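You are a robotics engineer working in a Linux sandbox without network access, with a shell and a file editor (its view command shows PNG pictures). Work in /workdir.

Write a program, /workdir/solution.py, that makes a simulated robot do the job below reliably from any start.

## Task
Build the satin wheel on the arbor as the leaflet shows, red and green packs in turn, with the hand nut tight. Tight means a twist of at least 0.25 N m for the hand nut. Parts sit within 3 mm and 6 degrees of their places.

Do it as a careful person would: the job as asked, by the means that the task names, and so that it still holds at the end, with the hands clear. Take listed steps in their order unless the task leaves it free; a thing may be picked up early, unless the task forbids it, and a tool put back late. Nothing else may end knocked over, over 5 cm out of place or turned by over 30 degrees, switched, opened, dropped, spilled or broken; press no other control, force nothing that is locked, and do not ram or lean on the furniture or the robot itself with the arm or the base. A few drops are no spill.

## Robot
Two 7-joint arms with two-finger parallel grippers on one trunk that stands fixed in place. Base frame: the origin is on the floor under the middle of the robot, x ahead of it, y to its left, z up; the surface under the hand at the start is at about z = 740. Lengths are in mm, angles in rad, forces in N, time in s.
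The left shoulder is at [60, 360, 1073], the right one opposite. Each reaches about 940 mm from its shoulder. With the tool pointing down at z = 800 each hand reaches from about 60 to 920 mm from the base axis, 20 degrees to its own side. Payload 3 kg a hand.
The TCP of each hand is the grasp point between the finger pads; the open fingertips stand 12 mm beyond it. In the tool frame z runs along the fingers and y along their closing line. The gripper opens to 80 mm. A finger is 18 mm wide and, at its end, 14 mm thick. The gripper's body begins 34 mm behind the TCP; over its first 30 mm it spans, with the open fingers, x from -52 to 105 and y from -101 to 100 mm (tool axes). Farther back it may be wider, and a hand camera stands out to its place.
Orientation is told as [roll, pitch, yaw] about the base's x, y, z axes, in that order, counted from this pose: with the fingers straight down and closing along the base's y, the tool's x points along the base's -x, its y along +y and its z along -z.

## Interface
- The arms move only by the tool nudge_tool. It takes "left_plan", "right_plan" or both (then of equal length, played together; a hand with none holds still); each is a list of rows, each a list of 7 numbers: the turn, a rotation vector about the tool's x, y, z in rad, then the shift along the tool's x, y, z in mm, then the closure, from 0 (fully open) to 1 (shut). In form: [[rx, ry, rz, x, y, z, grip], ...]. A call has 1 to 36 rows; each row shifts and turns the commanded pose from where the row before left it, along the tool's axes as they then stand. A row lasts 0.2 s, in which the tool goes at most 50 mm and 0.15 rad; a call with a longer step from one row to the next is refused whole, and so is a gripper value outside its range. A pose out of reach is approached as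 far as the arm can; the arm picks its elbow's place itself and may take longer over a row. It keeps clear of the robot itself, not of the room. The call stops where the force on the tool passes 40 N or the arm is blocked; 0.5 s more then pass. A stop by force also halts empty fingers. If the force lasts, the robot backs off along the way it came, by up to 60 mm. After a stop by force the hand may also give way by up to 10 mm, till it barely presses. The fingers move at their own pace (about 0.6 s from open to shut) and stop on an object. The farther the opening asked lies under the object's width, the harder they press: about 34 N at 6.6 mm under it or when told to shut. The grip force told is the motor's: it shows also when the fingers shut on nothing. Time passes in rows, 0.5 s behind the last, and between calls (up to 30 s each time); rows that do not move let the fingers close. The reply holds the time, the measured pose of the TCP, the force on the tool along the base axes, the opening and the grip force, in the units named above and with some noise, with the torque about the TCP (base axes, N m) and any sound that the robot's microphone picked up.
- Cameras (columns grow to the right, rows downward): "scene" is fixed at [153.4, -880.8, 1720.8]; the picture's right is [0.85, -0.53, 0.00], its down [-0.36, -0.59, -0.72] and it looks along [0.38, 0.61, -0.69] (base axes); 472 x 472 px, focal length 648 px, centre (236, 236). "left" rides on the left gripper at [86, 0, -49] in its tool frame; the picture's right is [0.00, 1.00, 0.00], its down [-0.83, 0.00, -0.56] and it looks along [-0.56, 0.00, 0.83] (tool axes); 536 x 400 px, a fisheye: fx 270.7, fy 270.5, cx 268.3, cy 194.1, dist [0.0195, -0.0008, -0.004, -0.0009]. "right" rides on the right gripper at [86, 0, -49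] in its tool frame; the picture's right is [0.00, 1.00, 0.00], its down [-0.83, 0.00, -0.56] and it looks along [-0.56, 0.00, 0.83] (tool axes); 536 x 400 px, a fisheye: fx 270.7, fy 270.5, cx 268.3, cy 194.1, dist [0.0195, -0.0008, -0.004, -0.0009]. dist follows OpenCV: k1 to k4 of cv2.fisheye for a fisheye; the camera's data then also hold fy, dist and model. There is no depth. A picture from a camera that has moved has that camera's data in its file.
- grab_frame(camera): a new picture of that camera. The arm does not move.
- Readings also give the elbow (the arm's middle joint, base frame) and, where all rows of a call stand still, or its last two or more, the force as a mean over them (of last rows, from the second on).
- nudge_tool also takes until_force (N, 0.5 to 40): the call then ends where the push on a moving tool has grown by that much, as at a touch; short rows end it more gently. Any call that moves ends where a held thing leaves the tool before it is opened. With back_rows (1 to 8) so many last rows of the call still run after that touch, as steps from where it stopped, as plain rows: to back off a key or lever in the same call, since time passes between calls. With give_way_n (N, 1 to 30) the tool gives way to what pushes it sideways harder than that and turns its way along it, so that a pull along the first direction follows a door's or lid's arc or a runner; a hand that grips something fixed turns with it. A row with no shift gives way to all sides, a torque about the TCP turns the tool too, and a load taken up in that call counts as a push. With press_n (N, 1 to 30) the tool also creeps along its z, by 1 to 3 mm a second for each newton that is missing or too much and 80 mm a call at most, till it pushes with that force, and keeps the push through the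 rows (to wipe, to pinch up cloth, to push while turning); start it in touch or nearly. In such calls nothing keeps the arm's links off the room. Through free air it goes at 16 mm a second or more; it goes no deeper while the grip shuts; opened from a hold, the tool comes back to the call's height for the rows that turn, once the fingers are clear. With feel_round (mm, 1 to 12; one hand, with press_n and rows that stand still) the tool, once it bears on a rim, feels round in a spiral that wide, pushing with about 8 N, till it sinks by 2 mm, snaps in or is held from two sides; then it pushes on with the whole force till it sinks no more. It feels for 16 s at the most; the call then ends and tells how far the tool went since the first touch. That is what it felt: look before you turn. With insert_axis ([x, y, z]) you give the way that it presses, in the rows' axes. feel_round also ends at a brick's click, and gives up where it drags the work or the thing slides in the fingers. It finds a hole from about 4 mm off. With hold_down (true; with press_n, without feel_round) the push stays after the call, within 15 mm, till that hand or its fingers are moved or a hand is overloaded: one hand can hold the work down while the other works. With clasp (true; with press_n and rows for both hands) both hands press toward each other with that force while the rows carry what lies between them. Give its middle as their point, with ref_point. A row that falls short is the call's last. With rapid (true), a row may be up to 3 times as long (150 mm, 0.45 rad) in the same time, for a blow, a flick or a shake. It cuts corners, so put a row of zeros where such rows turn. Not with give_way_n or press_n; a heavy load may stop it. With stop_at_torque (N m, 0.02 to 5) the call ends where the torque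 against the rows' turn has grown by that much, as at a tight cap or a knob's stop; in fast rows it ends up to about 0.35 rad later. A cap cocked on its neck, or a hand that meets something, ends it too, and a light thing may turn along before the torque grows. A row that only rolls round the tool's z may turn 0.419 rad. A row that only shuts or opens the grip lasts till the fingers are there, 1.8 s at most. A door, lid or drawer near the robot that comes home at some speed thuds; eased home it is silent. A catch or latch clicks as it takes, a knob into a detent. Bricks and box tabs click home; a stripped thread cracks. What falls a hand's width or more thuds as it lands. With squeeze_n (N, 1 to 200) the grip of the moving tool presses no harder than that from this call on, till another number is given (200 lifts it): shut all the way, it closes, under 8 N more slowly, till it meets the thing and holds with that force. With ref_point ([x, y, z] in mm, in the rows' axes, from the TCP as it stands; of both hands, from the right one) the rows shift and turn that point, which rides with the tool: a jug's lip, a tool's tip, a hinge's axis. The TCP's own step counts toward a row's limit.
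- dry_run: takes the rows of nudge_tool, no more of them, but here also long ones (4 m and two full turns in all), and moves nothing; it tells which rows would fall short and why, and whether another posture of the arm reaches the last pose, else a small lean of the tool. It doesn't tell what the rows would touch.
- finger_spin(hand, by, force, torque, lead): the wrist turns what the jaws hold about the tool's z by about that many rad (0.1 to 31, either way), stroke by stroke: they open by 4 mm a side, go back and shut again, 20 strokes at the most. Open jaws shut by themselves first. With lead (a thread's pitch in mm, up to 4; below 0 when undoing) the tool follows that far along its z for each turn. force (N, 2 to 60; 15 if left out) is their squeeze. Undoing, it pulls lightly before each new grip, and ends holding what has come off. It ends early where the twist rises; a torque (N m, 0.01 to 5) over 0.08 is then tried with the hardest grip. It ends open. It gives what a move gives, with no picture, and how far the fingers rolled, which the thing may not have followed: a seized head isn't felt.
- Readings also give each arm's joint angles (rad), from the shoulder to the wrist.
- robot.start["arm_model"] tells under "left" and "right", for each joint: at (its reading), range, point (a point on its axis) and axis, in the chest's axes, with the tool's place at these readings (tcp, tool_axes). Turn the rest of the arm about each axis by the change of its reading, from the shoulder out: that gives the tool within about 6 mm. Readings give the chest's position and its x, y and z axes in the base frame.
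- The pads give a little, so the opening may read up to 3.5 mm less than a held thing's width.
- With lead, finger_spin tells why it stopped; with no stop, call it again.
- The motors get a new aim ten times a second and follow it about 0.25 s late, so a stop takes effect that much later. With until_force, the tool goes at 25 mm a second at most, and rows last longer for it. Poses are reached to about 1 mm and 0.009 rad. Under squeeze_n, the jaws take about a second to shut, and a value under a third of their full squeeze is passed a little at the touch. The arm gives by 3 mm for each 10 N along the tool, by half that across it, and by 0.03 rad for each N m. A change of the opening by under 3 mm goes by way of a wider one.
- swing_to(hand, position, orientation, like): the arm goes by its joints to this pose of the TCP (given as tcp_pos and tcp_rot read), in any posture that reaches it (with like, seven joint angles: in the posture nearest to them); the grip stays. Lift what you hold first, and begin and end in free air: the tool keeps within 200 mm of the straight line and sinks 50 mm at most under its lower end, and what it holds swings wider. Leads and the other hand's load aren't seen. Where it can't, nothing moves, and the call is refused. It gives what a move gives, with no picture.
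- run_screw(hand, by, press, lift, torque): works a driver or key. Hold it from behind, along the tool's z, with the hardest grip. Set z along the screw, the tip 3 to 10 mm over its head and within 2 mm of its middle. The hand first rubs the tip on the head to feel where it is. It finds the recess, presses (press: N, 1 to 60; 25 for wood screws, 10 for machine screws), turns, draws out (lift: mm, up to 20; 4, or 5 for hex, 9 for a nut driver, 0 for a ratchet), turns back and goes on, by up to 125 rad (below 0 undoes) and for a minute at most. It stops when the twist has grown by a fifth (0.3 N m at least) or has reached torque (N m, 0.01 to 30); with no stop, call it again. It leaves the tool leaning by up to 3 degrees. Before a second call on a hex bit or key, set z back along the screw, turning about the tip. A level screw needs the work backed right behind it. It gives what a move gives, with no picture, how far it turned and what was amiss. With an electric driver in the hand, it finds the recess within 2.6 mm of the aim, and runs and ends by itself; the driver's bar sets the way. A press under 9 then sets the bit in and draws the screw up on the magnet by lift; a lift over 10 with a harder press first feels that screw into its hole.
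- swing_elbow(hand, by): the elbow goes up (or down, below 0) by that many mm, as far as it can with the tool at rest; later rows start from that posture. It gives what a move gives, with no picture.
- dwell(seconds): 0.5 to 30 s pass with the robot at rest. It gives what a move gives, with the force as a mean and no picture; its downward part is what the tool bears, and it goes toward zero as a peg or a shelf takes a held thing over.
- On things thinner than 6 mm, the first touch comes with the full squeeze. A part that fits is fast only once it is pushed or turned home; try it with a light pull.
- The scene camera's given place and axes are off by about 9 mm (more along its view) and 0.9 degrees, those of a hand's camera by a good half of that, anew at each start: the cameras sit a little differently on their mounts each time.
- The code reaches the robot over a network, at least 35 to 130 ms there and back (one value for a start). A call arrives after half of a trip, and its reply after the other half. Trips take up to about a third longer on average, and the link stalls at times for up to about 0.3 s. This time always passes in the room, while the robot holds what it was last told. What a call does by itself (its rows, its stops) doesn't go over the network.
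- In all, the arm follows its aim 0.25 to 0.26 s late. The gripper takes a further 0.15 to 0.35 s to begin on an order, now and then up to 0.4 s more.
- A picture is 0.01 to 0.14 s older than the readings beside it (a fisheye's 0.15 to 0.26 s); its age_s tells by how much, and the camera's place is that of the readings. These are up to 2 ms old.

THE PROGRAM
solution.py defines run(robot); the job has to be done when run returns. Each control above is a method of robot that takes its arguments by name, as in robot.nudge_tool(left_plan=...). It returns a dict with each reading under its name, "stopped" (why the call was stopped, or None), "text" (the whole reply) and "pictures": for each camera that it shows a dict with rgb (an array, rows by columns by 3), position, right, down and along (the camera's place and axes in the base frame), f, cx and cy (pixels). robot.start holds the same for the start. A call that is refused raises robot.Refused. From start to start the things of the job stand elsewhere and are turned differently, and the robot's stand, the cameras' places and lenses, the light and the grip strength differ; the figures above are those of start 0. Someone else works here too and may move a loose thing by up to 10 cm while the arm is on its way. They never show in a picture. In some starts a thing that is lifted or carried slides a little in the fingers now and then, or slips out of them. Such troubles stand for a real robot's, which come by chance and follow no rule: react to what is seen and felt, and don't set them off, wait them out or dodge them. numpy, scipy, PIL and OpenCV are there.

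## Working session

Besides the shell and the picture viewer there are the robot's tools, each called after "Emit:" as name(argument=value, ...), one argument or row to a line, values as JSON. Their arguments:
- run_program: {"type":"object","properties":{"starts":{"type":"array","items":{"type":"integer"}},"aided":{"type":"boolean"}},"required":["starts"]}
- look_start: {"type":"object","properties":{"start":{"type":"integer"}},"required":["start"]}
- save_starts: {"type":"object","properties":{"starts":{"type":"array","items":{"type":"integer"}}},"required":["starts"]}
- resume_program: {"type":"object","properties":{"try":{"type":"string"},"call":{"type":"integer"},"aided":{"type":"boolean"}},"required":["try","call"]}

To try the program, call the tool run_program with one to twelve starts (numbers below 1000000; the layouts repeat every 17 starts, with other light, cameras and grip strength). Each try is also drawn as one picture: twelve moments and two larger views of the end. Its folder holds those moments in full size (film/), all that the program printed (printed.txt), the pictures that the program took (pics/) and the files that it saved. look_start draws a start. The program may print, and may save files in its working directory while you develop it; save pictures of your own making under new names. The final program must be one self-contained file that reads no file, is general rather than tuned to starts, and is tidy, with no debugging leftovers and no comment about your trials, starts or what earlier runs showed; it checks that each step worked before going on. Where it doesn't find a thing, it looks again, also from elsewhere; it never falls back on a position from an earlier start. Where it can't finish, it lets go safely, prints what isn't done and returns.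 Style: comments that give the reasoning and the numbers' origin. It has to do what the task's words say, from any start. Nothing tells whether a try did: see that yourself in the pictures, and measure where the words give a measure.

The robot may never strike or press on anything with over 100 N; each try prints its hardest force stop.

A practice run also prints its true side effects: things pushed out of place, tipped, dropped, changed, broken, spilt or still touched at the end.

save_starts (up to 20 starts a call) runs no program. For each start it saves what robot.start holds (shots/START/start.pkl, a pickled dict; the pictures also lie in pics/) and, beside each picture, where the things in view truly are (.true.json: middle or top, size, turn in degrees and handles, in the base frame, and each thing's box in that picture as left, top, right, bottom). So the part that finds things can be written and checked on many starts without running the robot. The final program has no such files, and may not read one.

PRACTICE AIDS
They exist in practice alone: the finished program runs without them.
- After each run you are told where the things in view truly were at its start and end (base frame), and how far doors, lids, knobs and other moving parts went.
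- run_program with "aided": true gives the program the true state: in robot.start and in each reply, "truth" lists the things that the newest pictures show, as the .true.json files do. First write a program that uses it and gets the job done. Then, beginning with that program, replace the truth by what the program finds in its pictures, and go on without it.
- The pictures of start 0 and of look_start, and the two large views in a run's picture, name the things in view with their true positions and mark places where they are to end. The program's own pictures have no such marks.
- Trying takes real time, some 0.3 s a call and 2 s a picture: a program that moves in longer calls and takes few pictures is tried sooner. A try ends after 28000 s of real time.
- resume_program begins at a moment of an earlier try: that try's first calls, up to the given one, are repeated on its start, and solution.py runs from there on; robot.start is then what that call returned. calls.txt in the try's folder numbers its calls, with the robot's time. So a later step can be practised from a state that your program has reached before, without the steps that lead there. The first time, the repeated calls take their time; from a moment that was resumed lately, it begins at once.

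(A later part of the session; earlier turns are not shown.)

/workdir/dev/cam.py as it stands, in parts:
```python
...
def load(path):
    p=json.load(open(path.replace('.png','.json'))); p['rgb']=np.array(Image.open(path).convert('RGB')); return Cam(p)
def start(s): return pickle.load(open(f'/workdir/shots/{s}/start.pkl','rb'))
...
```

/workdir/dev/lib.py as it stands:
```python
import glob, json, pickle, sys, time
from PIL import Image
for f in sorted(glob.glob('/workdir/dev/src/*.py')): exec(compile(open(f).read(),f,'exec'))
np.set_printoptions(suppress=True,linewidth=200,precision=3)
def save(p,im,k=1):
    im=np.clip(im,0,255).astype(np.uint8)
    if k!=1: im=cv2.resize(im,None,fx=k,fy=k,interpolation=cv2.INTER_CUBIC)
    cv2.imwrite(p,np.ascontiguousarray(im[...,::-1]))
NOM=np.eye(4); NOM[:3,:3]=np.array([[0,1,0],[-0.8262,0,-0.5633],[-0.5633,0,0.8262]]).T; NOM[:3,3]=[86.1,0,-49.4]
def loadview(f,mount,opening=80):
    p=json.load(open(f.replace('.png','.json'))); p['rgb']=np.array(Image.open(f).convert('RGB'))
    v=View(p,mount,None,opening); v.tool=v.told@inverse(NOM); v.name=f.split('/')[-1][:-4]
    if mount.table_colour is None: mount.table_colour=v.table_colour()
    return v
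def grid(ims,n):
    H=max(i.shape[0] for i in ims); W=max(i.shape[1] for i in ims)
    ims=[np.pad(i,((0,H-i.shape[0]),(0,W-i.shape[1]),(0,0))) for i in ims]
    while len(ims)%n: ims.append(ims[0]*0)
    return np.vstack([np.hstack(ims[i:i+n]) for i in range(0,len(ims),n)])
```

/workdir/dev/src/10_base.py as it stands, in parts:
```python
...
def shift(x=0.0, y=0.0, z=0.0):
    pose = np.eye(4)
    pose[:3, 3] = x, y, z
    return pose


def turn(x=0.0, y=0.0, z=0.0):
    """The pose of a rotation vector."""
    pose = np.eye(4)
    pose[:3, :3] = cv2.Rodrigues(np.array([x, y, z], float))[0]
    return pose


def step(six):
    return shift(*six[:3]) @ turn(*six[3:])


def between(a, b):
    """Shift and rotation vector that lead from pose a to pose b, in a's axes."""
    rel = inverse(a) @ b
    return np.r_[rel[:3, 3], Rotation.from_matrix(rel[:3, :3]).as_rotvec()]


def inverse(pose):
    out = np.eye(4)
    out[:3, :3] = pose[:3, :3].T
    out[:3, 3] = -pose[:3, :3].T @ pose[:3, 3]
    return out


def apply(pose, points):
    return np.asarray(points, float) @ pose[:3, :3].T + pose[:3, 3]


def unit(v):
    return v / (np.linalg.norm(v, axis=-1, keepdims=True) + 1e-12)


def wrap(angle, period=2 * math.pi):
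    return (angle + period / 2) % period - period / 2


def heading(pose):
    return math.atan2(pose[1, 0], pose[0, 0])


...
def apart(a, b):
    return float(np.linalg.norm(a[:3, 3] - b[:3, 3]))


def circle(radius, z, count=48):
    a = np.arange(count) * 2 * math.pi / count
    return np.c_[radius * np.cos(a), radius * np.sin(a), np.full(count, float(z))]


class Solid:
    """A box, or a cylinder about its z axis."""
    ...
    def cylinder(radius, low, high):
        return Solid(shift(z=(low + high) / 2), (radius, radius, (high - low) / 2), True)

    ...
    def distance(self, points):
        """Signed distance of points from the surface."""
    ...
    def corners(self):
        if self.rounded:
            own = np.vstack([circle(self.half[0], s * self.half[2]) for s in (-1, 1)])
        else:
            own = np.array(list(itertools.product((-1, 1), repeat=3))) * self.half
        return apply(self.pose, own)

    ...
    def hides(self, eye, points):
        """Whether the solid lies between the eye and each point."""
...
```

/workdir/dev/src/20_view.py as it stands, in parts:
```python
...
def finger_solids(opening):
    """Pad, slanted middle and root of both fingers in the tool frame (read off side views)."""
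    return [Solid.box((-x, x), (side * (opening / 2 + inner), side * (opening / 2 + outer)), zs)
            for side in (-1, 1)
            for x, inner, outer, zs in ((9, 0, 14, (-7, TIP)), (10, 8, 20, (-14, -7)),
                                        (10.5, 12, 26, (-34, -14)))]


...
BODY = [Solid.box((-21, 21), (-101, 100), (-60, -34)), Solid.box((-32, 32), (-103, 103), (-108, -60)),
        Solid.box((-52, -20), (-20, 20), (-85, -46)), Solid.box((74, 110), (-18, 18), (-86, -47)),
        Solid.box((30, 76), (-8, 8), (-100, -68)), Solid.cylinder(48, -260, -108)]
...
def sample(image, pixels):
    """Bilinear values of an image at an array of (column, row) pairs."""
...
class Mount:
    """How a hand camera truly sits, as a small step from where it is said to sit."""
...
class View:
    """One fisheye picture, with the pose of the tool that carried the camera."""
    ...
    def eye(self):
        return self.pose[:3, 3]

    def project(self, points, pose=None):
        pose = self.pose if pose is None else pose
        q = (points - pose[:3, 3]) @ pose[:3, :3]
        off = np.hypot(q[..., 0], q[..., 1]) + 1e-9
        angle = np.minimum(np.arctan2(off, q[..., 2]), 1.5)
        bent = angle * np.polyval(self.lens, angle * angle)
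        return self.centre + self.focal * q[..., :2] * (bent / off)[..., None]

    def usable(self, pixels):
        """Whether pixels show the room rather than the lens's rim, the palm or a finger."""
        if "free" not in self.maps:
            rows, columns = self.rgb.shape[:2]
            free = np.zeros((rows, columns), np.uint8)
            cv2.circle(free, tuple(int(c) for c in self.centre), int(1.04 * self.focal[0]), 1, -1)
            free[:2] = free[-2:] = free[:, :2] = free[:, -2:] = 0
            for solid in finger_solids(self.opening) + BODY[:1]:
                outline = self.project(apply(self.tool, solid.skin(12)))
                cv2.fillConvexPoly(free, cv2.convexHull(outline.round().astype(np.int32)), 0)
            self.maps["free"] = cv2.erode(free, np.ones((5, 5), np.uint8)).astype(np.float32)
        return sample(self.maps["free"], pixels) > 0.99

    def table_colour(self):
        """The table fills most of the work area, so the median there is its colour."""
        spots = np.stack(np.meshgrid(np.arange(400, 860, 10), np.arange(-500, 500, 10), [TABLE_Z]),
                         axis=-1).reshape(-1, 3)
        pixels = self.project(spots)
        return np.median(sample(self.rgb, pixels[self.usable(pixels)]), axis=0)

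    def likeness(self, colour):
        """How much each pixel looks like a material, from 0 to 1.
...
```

View /workdir/viz/a.png

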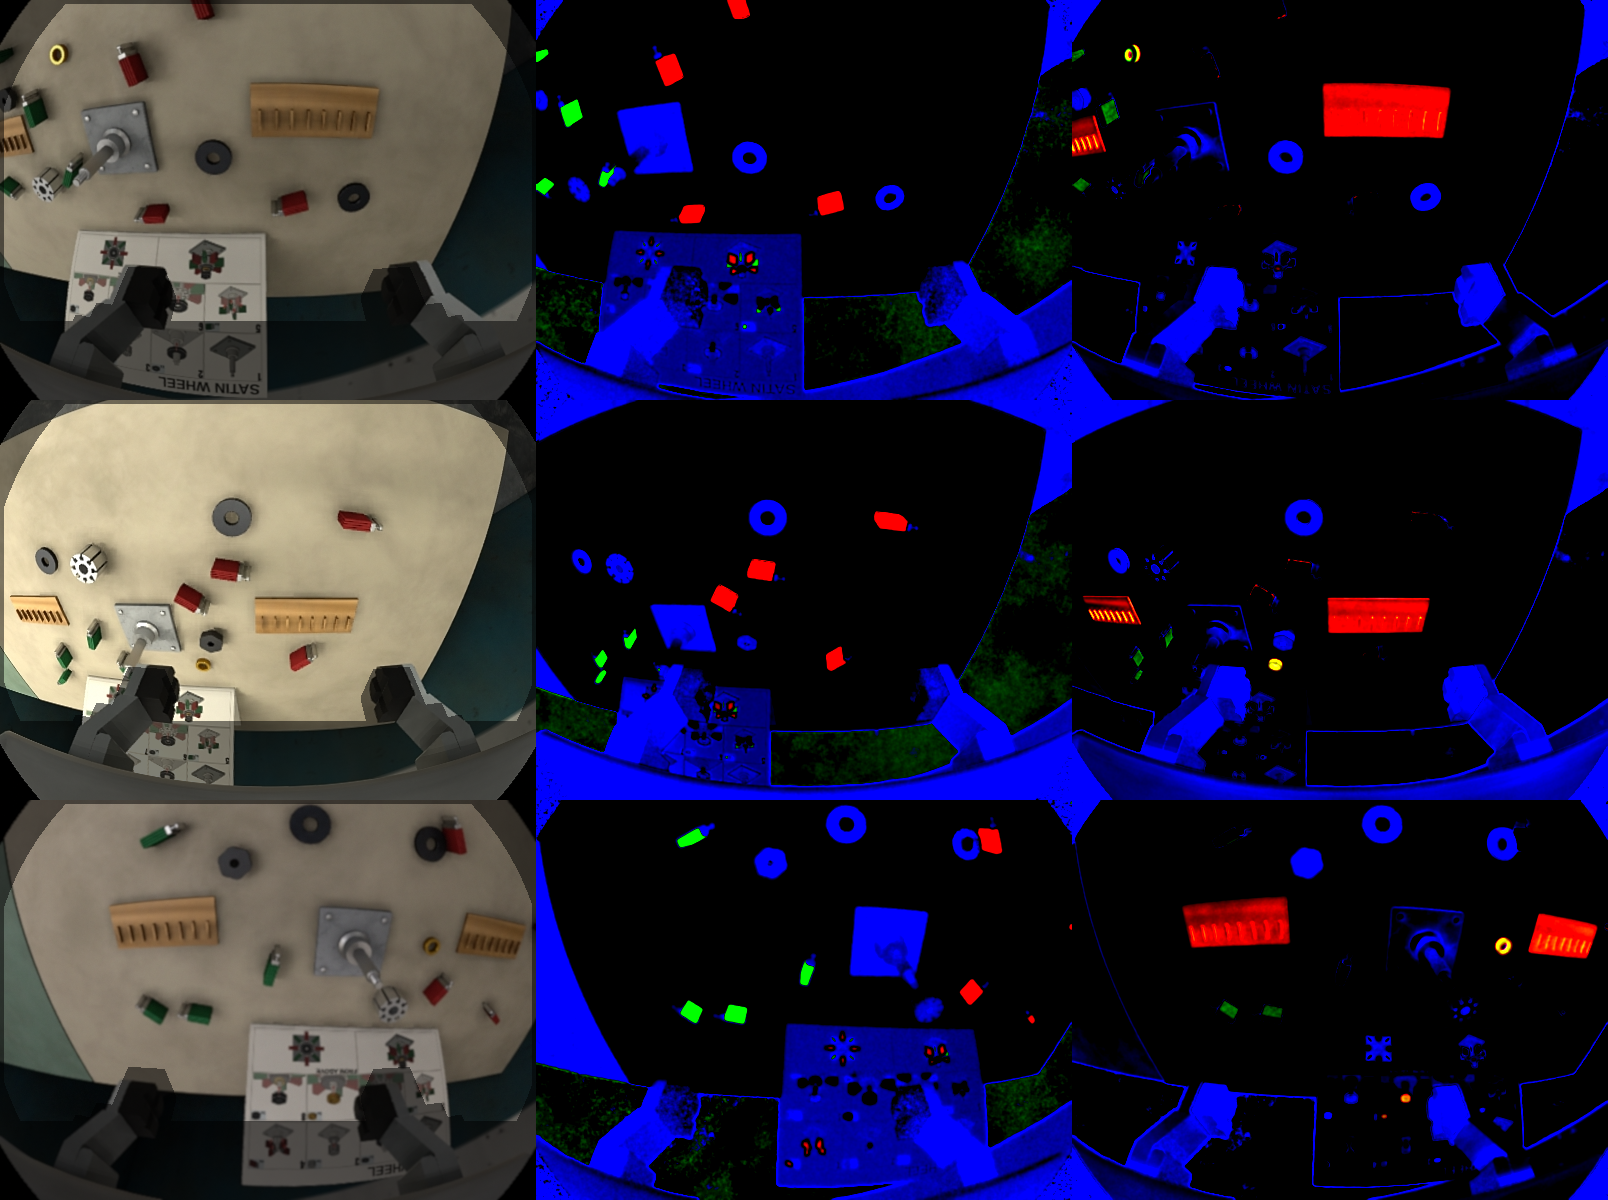

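```bash
cd /workdir; python3 - <<'E'
import re
p='dev/src/20_view.py'; s=open(p).read()
s=s.replace("""            for solid in finger_solids(self.opening) + BODY[:1]:
""","""            palm = [Solid.box((-21, 21), (y, y + 25), (-60, -34)) for y in range(-100, 100, 25)]
            for solid in finger_solids(self.opening) + palm:
""")
open(p,'w').write(s)
E
cat > dev/src/30_fit.py <<'E'
# ----------------------------------------------------------------------------
# Fitting known shapes to the edges in pictures
# ----------------------------------------------------------------------------

class Edge:
    """Points on a shape's edge, each with the edge's direction and the way into the material.

    With a colour, the edge is where that material ends; without, any step in the picture.
    """

    def __init__(self, points, along, inward, colour=None):
        self.points, self.along, self.inward, self.colour = points, along, inward, colour

    def only(self, keep):
        return Edge(self.points[keep], self.along[keep], self.inward[keep], self.colour)


def along_corners(corners, spacing):
    """Evenly spread points, and their directions, on a closed polygon."""
    sides = np.roll(corners, -1, axis=0) - corners
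    ends = np.cumsum(np.linalg.norm(sides, axis=1))
    at = np.arange(spacing / 2, ends[-1], spacing)
    side = np.searchsorted(ends, at)
    along = unit(sides[side])
    return corners[side] + sides[side] - along * (ends[side] - at)[:, None], along


def silhouette(corners, eye, colour, spacing):
    """The outline of the corners' convex hull, seen from the eye."""
    middle = corners.mean(axis=0)
    ahead = unit(middle - eye)
    across = unit(np.cross(ahead, [0.31, 0.95, 0.03]))
    q = (corners - eye) @ np.c_[across, np.cross(ahead, across), ahead]
    hull = cv2.convexHull((q[:, :2] / np.maximum(q[:, 2:], 1)).astype(np.float32), returnPoints=False)
    points, along = along_corners(corners[hull.ravel()], spacing)
    return Edge(points, along, unit(middle - points), colour)


def rim(corners, colour, spacing, hole=False):
    """The border of a level face, given anticlockwise; for a hole the material lies outside."""
    points, along = along_corners(corners, spacing)
    return Edge(points, along, np.cross(UP, along) * (-1 if hole else 1), colour)


def in_picture(view, pose, edge, blockers):
    """The edge's unhidden points, their pixels and their outward normals in the picture."""
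    world = apply(pose, edge.points)
    seen = view.usable(view.project(world))
    for solid in blockers:
        seen &= ~solid.hides(view.eye, world)
    edge = edge.only(seen)
    pixels, ahead, inside = (view.project(apply(pose, edge.points + 0.3 * way))
                             for way in (0, edge.along, edge.inward))
    normals = unit((ahead - pixels)[:, ::-1] * [1, -1])
    normals *= -np.sign(((inside - pixels) * normals).sum(axis=1))[:, None]
    return edge, pixels, normals


class Sighting:
    """Where one picture really shows an edge: for each point, a line in the picture."""

    def __init__(self, view, pose, edge, blockers, reach):
        edge, pixels, normals = in_picture(view, pose, edge, blockers)
        offsets = np.arange(-reach - 2, reach + 2.1, 0.5)
        scan = pixels[:, None] + offsets[:, None] * normals[:, None]
        slope = np.linalg.norm(ndimage.gaussian_filter1d(sample(view.rgb, scan), 1.3, axis=1, order=1), axis=2)
        merit = np.sqrt(slope)
        if edge.colour:
            # The material has to end here, 2 px to either side telling.
            like = sample(view.likeness(edge.colour), scan)
            merit = merit * np.maximum(np.roll(like, 4, axis=1) - np.roll(like, -4, axis=1) - 0.25, 0)
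        peak = (slope >= np.roll(slope, 1, axis=1)) & (slope > np.roll(slope, -1, axis=1)) & (slope > 0.8)
        merit *= peak * view.usable(scan) * (np.abs(offsets) <= reach) * np.exp(-0.5 * (offsets / reach) ** 2)
        rows = np.flatnonzero(merit.max(axis=1) > 0)
        best = merit[rows].argmax(axis=1)
        before, top, after = (slope[rows, best + k] for k in (-1, 0, 1))
        self.offsets = offsets[best] + 0.25 * (after - before) / (2 * top - before - after)
        self.view, self.sought = view, len(pixels)
        self.points, self.normals = edge.points[rows], normals[rows]
        self.lines = (pixels[rows] * self.normals).sum(axis=1) + self.offsets

    def misses(self, pose, camera=None):
        return (self.view.project(apply(pose, self.points), camera) * self.normals).sum(axis=1) - self.lines


def solve(misses, spread, scale, rounds=4):
    """The numbers that bring the misses (px) to zero, each kept within about its spread.

    Gauss-Newton with Cauchy weights: misses well over the scale count as outliers.
    Returns the numbers and their standard errors.
    """
    x = np.zeros(len(spread))
    now = misses(x)
    slopes = np.stack([misses(1e-3 * s * e) - now for s, e in zip(spread, np.eye(len(x)))], axis=1) * 1e3
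    for _ in range(rounds * 2):
        # Neighbouring points share their errors, so each one counts for a fraction only.
        weights = 0.5 / (scale ** 2 + (now + slopes @ x) ** 2)
        normal = slopes.T @ (slopes * weights[:, None]) + np.eye(len(x))
        x = np.linalg.solve(normal, -slopes.T @ (weights * now))
    return x * spread, np.sqrt(np.diag(np.linalg.inv(normal))) * spread


E
cat > dev/t6.py <<'E'
exec(open('dev/lib.py').read())
def fixture_edges(eye,d):
    H,hp,zs,rs,zt,rt=d
    plate=Solid.box((-H,H),(-H,H),(0,hp)); shaft=Solid.cylinder(10.2,zs+0.5,135)
    out=[]
    e=rim(np.array([[H,H,hp],[-H,H,hp],[-H,-H,hp],[H,-H,hp]],float),'grey',4)
    e=e.only(((eye-e.points)*e.inward).sum(1)>0)
    out.append(e.only(~Solid.cylinder(23,0,135).hides(eye,e.points)))
    e=rim(circle(rs,zs),None,2); out.append(e.only(~shaft.hides(eye,e.points)))
    e=silhouette(Solid.cylinder(10,zs,113).corners(),eye,None,3); out.append(e.only(abs(e.along[:,2])>0.9))
    out.append(rim(circle(rt,zt),None,1.5))
    return out
def draw(v,pose,edges,k=3,box=None):
    im=cv2.resize(np.clip(v.rgb*1.2,0,255).astype(np.uint8),None,fx=k,fy=k,interpolation=cv2.INTER_CUBIC)
    allp=[]
    for e in edges:
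        for p in v.project(apply(pose,e.points)):
            allp.append(p); cv2.circle(im,tuple(((p+0.5)*k-0.5).round().astype(int)),1,(255,0,255),-1)
    allp=np.array(allp); lo=np.maximum(allp.min(0)-12,0)*k; hi=(allp.max(0)+12)*k
    return im[int(lo[1]):int(hi[1]),int(lo[0]):int(hi[0])]
if __name__=='__main__':
  for h,ids in (('right',(3,6,8,11,13,15,18,20,22,25,27)),('left',(116,118,120,123,125,127,130,132,134,136,139))):
    m=Mount(); V=[loadview(f'runs/004_start0/pics/{n:03d}_{h}.png',m) for n in ids]
    m.error=step(pickle.load(open('dev/cal0.pkl','rb'))[h][0]); P=shift(670,-20,740); d=np.array([60,9,43,20,135,5.])
    for reach in (6,4,3,2,2,2):
        S=[[Sighting(v,P,e,[],reach) for e in fixture_edges(apply(inverse(P),v.eye),d)] for v in V]
        def mis(x,split=False):
            P1=P@step(np.r_[x[6:9],0,0,x[9]]); E=m.error@step(x[:6]); out=[[],[],[],[]]
            for ss in S:
                for i,s in enumerate(ss):
                    q=s.points.copy(); dd=x[10:]
                    if i==0: q[:,:2]*=1+dd[0]/60; q[:,2]+=dd[1]
                    if i==1: q[:,:2]*=1+dd[3]/20; q[:,2]+=dd[2]
                    if i==3: q[:,:2]*=1+dd[5]/5; q[:,2]+=dd[4]
                    out[i].append((s.view.project(apply(P1,q),s.view.told@E)*s.normals).sum(1)-s.lines)
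            out=[np.concatenate(o) for o in out]
            return out if split else np.concatenate(out)
        x,se=solve(mis,np.r_[5,5,5,.02,.02,.02,5,5,.001,.02,3,3,3,1,3,1],reach*0.2)
        r=mis(x,True)
        P=P@step(np.r_[x[6:9],0,0,x[9]]); m.error=m.error@step(x[:6]); d=d+x[10:]
    print(h,between(np.eye(4),m.error)*[1,1,1,1000,1000,1000],P[:3,3],heading(P)/DEG,d); print(se*1, [(len(a),np.median(abs(a)).round(2)) for a in r])
    if h=='right': save('viz/a.png',grid([draw(v,P,fixture_edges(apply(inverse(P),v.eye),d)) for v in V[:8]],4))
E
time python3 dev/t6.py
```

```text
right [-0.426  3.252  0.76  -1.545 -7.163 -3.096] [670.1   -20.119 740.   ] 0.36639165902186505 [ 59.894   6.94   45.181  20.223 135.918   4.886]
[0.101 0.12  0.198 0.    0.001 0.001 0.036 0.031 0.001 0.001 0.079 0.256 0.179 0.036 0.16  0.035] [(977, np.float64(0.38)), (536, np.float64(0.47)), (450, np.float64(0.42)), (218, np.float64(0.57))]
left [-4.689  6.439  3.586 -8.668 12.907 -0.591] [671.036 -20.772 740.   ] 0.7692640071279034 [ 59.75    9.212  47.334  20.188 136.229   4.985]
[0.097 0.124 0.205 0.001 0.001 0.001 0.032 0.034 0.001 0.001 0.085 0.297 0.228 0.037 0.17  0.033] [(918, np.float64(0.58)), (522, np.float64(0.45)), (481, np.float64(0.39)), (225, np.float64(0.5))]
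real	0m2.240s
user	0m2.159s
sys	0m0.283s
```

View /workdir/viz/a.png

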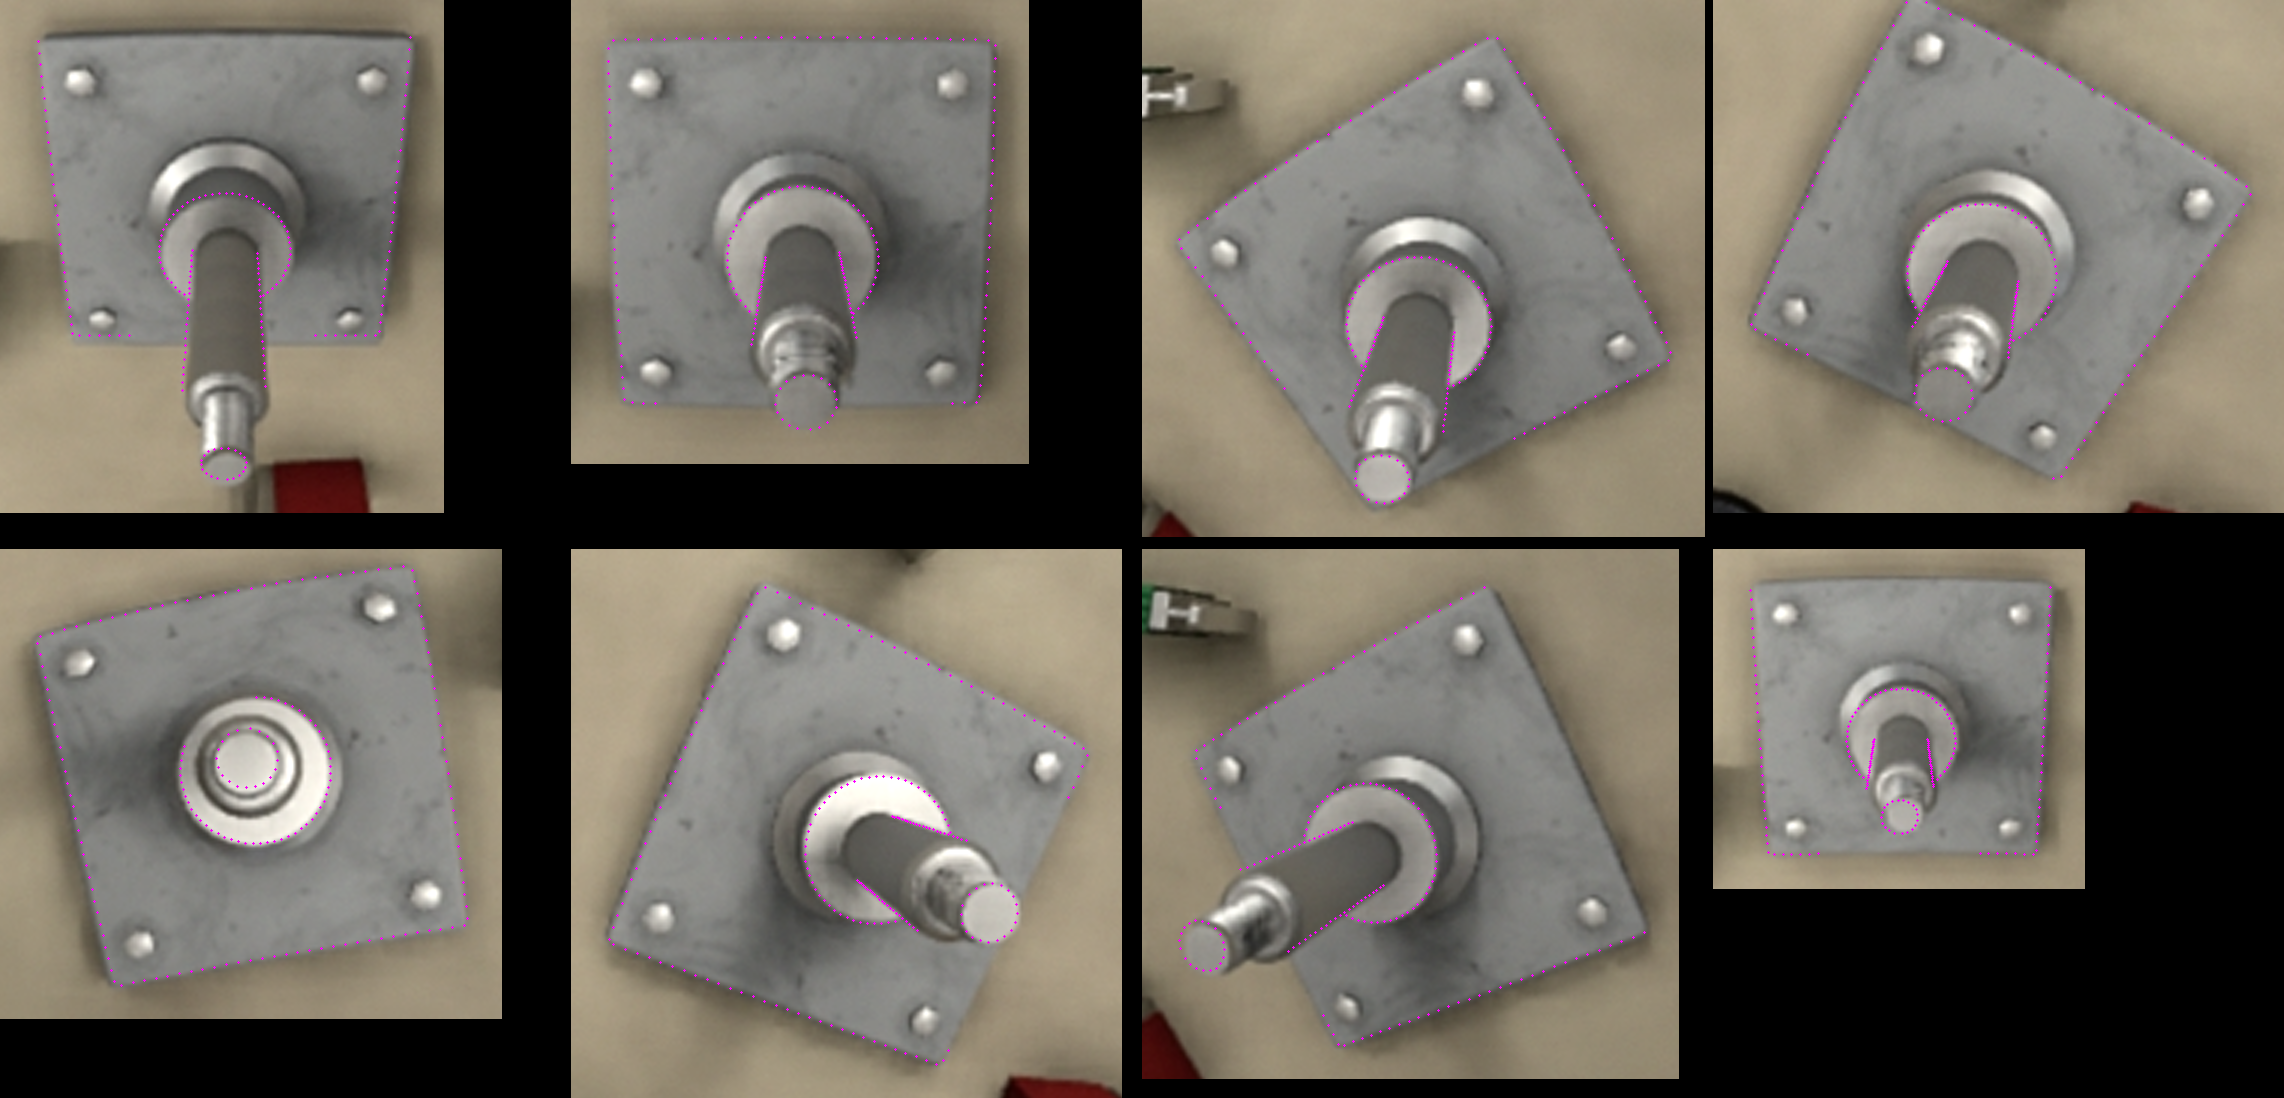

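```bash
cd /workdir; cat > dev/src/50_arm.py <<'E'
# ----------------------------------------------------------------------------
# The arms
# ----------------------------------------------------------------------------

# Link lengths, from the arm model in robot.start: shoulder to elbow, elbow to wrist, the
# forearm's axis against that chord, the wrist's offset, and from there to the TCP.
UPPER_ARM, FOREARM, FOREARM_KINK, WRIST_OFFSET, HAND_LENGTH = 326.6, 392.8, 12.1 * DEG, 88.0, 207.0
ROW_SHIFT, ROW_TURN, MOST_ROWS = 45.0, 0.14, 36  # just inside nudge_tool's limits
FULL_OPENING = 80.0


def tool_at(x, y, z, yaw):
    return shift(x, y, z) @ turn(z=yaw) @ FINGERS_DOWN


def tilt_and_yaw(tool):
    """The tool's attitude as a yaw about the vertical, then a tilt (a rotation vector)."""
    axis = np.cross(-UP, tool[:3, 2])
    tilt = unit(axis) * math.atan2(np.linalg.norm(axis), -tool[2, 2])
    return tilt, heading(turn(*-tilt) @ tool @ FINGERS_DOWN)


class Link:
    """The line to the robot. It keeps the newest readings, which cover both arms."""

    def __init__(self, robot):
        self.robot, self.readings = robot, robot.start

    def call(self, control, **arguments):
        self.readings = getattr(self.robot, control)(**arguments)
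        return self.readings


class Arm:
    def __init__(self, link, name):
        self.link, self.name, self.side = link, name, 1 if name == "left" else -1
        model = link.readings["arm_model"][name]
        self.shoulder = np.add(model["point"][0], link.readings["chest position"])
        self.roll_range = model["range"][6]
        self.closure = 0.0
        self.mount = Mount()
        self.first_view = self.view_of(link.readings["pictures"][name])
        self.mount.table_colour = self.first_view.table_colour()

    def reading(self, what):
        return self.link.readings[f"{self.name}_{what}"]

    @property
    def pose(self):
        pose = shift(*self.reading("tcp_pos"))
        pose[:3, :3] = Rotation.from_euler("xyz", self.reading("tcp_rot")).as_matrix()
        return pose @ FINGERS_DOWN

    @property
    def opening(self):
        return self.reading("grip_width")

    def posture(self, tool):
        """With the elbow up: the wrist's place, the reach left over, and joints 6 and 7."""
        down = tool[:3, 2]
        root = tool[:3, 3] - HAND_LENGTH * down
        forearm = unit(root - self.shoulder)
        for _ in range(4):
            out = unit(forearm - (forearm @ down) * down)
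            wrist = root - WRIST_OFFSET * out
            span = np.linalg.norm(wrist - self.shoulder)
            line = (wrist - self.shoulder) / span
            dip = FOREARM_KINK + math.acos(min(1.0, (FOREARM ** 2 + span ** 2 - UPPER_ARM ** 2) / (2 * FOREARM * span)))
            forearm = line * math.cos(dip) - unit(UP - line[2] * line) * math.sin(dip)
        roll = self.side * math.atan2(np.cross(out, tool[:3, 0]) @ down, -out @ tool[:3, 0])
        middle = sum(self.roll_range) / 2
        return wrist, UPPER_ARM + FOREARM - span, math.acos(forearm @ down), middle + wrap(roll - middle)

    def reaches(self, tool):
        """Reach with a margin: short of the stretched arm, the straight wrist and joint 7's ends."""
        _, slack, bend, roll = self.posture(tool)
        return slack > 5 and 0.3 < bend < 2.5 and self.roll_range[0] + 0.12 < roll < self.roll_range[1] - 0.12

    def line(self, start, goal, pace=1.0):
        """The poses, one for each row, of a straight move that turns the way joint 7 can."""
        (tilt0, yaw0), (tilt1, yaw1) = tilt_and_yaw(start), tilt_and_yaw(goal)
        rolled = self.side * (self.posture(goal)[3] - self.posture(start)[3])
        swing = rolled + wrap(yaw1 - yaw0 - rolled)
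        count = math.ceil(max(apart(start, goal) / ROW_SHIFT,
                              math.hypot(swing, np.linalg.norm(tilt1 - tilt0)) / ROW_TURN, 1e-3) / pace)
        return [shift(*(start[:3, 3] + share * (goal[:3, 3] - start[:3, 3])))
                @ turn(*(tilt0 + share * (tilt1 - tilt0))) @ turn(z=yaw0 + share * swing) @ FINGERS_DOWN
                for share in np.arange(1, count + 1) / count]

    def play(self, poses, rest=0, **options):
        """Go through the poses and stand still for some rows. Returns why it stopped early, if it did."""
        poses = [self.pose] + poses
        rows = [[float(v) for v in np.roll(between(a, b), 3)] + [self.closure] for a, b in zip(poses, poses[1:])]
        rows += [[0.0] * 6 + [self.closure]] * rest
        for first in range(0, len(rows), MOST_ROWS):
            reply = self.link.call("nudge_tool", **{f"{self.name}_plan": rows[first:first + MOST_ROWS]}, **options)
            if reply["stopped"]:
                return reply["stopped"]
        return None

    def move(self, *goals, pace=1.0, rest=0, **options):
        poses = [self.pose]
        for goal in goals:
            poses += self.line(poses[-1], goal, pace)
        return self.play(poses[1:], rest, **options)

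    def set_opening(self, opening, **options):
        self.closure = float(np.clip(1 - opening / FULL_OPENING, 0, 1))
        self.play([], 1, **options)

    def view_of(self, picture):
        return View(picture, self.mount, self.pose, self.opening)

    def look(self):
        return self.view_of(self.link.robot.grab_frame(camera=self.name)["pictures"][self.name])


E
cat > dev/src/40_find.py <<'E'
# ----------------------------------------------------------------------------
# Finding things on the table
# ----------------------------------------------------------------------------

CELL = 3.0
PLAN_X, PLAN_Y = np.arange(300, 1020, CELL), np.arange(-700, 700, CELL)


def plan(views, colour, z):
    """A map of the level z: how much the pictures agree that the material is there."""
    spots = np.stack(np.meshgrid(PLAN_X, PLAN_Y, [z], indexing="ij"), axis=-1)[:, :, 0]
    total, weight = np.zeros(spots.shape[:2]), np.full(spots.shape[:2], 1e-6)
    for view in views:
        steep = unit(view.eye - spots)[..., 2]
        near = steep > 0.5  # flatter sights could meet the other hand
        pixels = view.project(spots[near])
        share = view.usable(pixels) * steep[near] ** 3
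        total[near] += share * sample(view.likeness(colour), pixels)
        weight[near] += share
    return (total / weight).astype(np.float32)


def stencil(solid, margin):
    """A filter for plans: the mean over the solid's footprint less the mean over a band around it."""
    size = math.ceil((np.linalg.norm(solid.half[:2]) + margin) / CELL)
    axis = np.arange(-size, size + 1) * CELL
    spots = np.stack(np.meshgrid(axis, axis, [0], indexing="ij"), axis=-1)[:, :, 0]
    gap = Solid(solid.pose, np.r_[solid.half[:2], 1e3], solid.rounded).distance(spots)
    inside, band = gap < 0, (gap > 0) & (gap < margin)
    return inside / inside.sum() - band / band.sum()


def best_place(chart, half, yaws, margin):
    """Score and pose of the rectangle that stands out most in a plan."""
    found = []
    for yaw in yaws:
        match = cv2.filter2D(chart, -1, stencil(Solid(turn(z=yaw), (*half, 1)), margin))
        i, j = np.unravel_index(match.argmax(), match.shape)
        found.append((match[i, j], shift(PLAN_X[i], PLAN_Y[j], TABLE_Z) @ turn(z=yaw)))
    return max(found, key=lambda item: item[0])


E
cat > dev/build.sh <<'E'
#!/bin/bash
# usage: build.sh tail.py ...
cd /workdir; cat dev/src/*.py "$@" > solution.py; python3 -m py_compile solution.py
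E
chmod +x dev/build.sh; cat > dev/tail_collect.py <<'E'
import pickle
LOG=[]
def snap(arm,tag):
    r=arm.link.robot.grab_frame(camera=arm.name); p=r['pictures'][arm.name]
    LOG.append(dict(tag=tag,hand=arm.name,pic=p,tool=arm.pose,opening=arm.opening,truth=r.get('truth'),q=arm.reading('joint angles')))
    return arm.view_of(p)
def run(robot):
    link=Link(robot); arms=[Arm(link,'left'),Arm(link,'right')]
    for a in arms: LOG.append(dict(tag='start',hand=a.name,pic=robot.start['pictures'][a.name],tool=a.pose,opening=a.opening,truth=robot.start.get('truth'),q=a.reading('joint angles')))
    views=[a.first_view for a in arms]
    park=lambda a: tool_at(460,a.side*520,1050,0)
    arms[1].move(park(arms[1]))
    for a in arms:
        for x,y in ((480,130),(720,130),(740,430),(480,430)):
            a.move(tool_at(x,a.side*y,1010,0),rest=3); views.append(snap(a,'survey'))
        a.move(park(a))
    score,P=best_place(plan(views,'grey',748),(60,60),np.arange(-45,45,7.5)*DEG,20)
    print(score,P[:3,3],heading(P))
    for a in arms:
        off=P[:3,3]-a.shoulder; az=math.atan2(off[1],off[0])
        for k,pitch,back,z in ((90,0,0,915),(0,0,45,915),(0,-30,160,935),(0,20,-20,925),(-90,0,0,915),(-135,-20,70,925),(-180,0,-20,915)):
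            T=shift(P[0,3],P[1,3],z)@turn(z=az+a.side*k*DEG)@shift(-back)@turn(y=pitch*DEG)@FINGERS_DOWN
            while a.posture(T)[1]<8: T=shift(-5*math.cos(az),-5*math.sin(az))@T
            s=a.move(T,rest=3); snap(a,'cal')
            print(a.name,k,between(T,a.pose).round(3),s,np.round(a.posture(T)[2:],2),a.reading('joint angles'))
        a.move(shift(z=60)@a.pose,park(a))
    pickle.dump(LOG,open('log.pkl','wb'))
E
dev/build.sh dev/tail_collect.py
```

```text
(no output)
```

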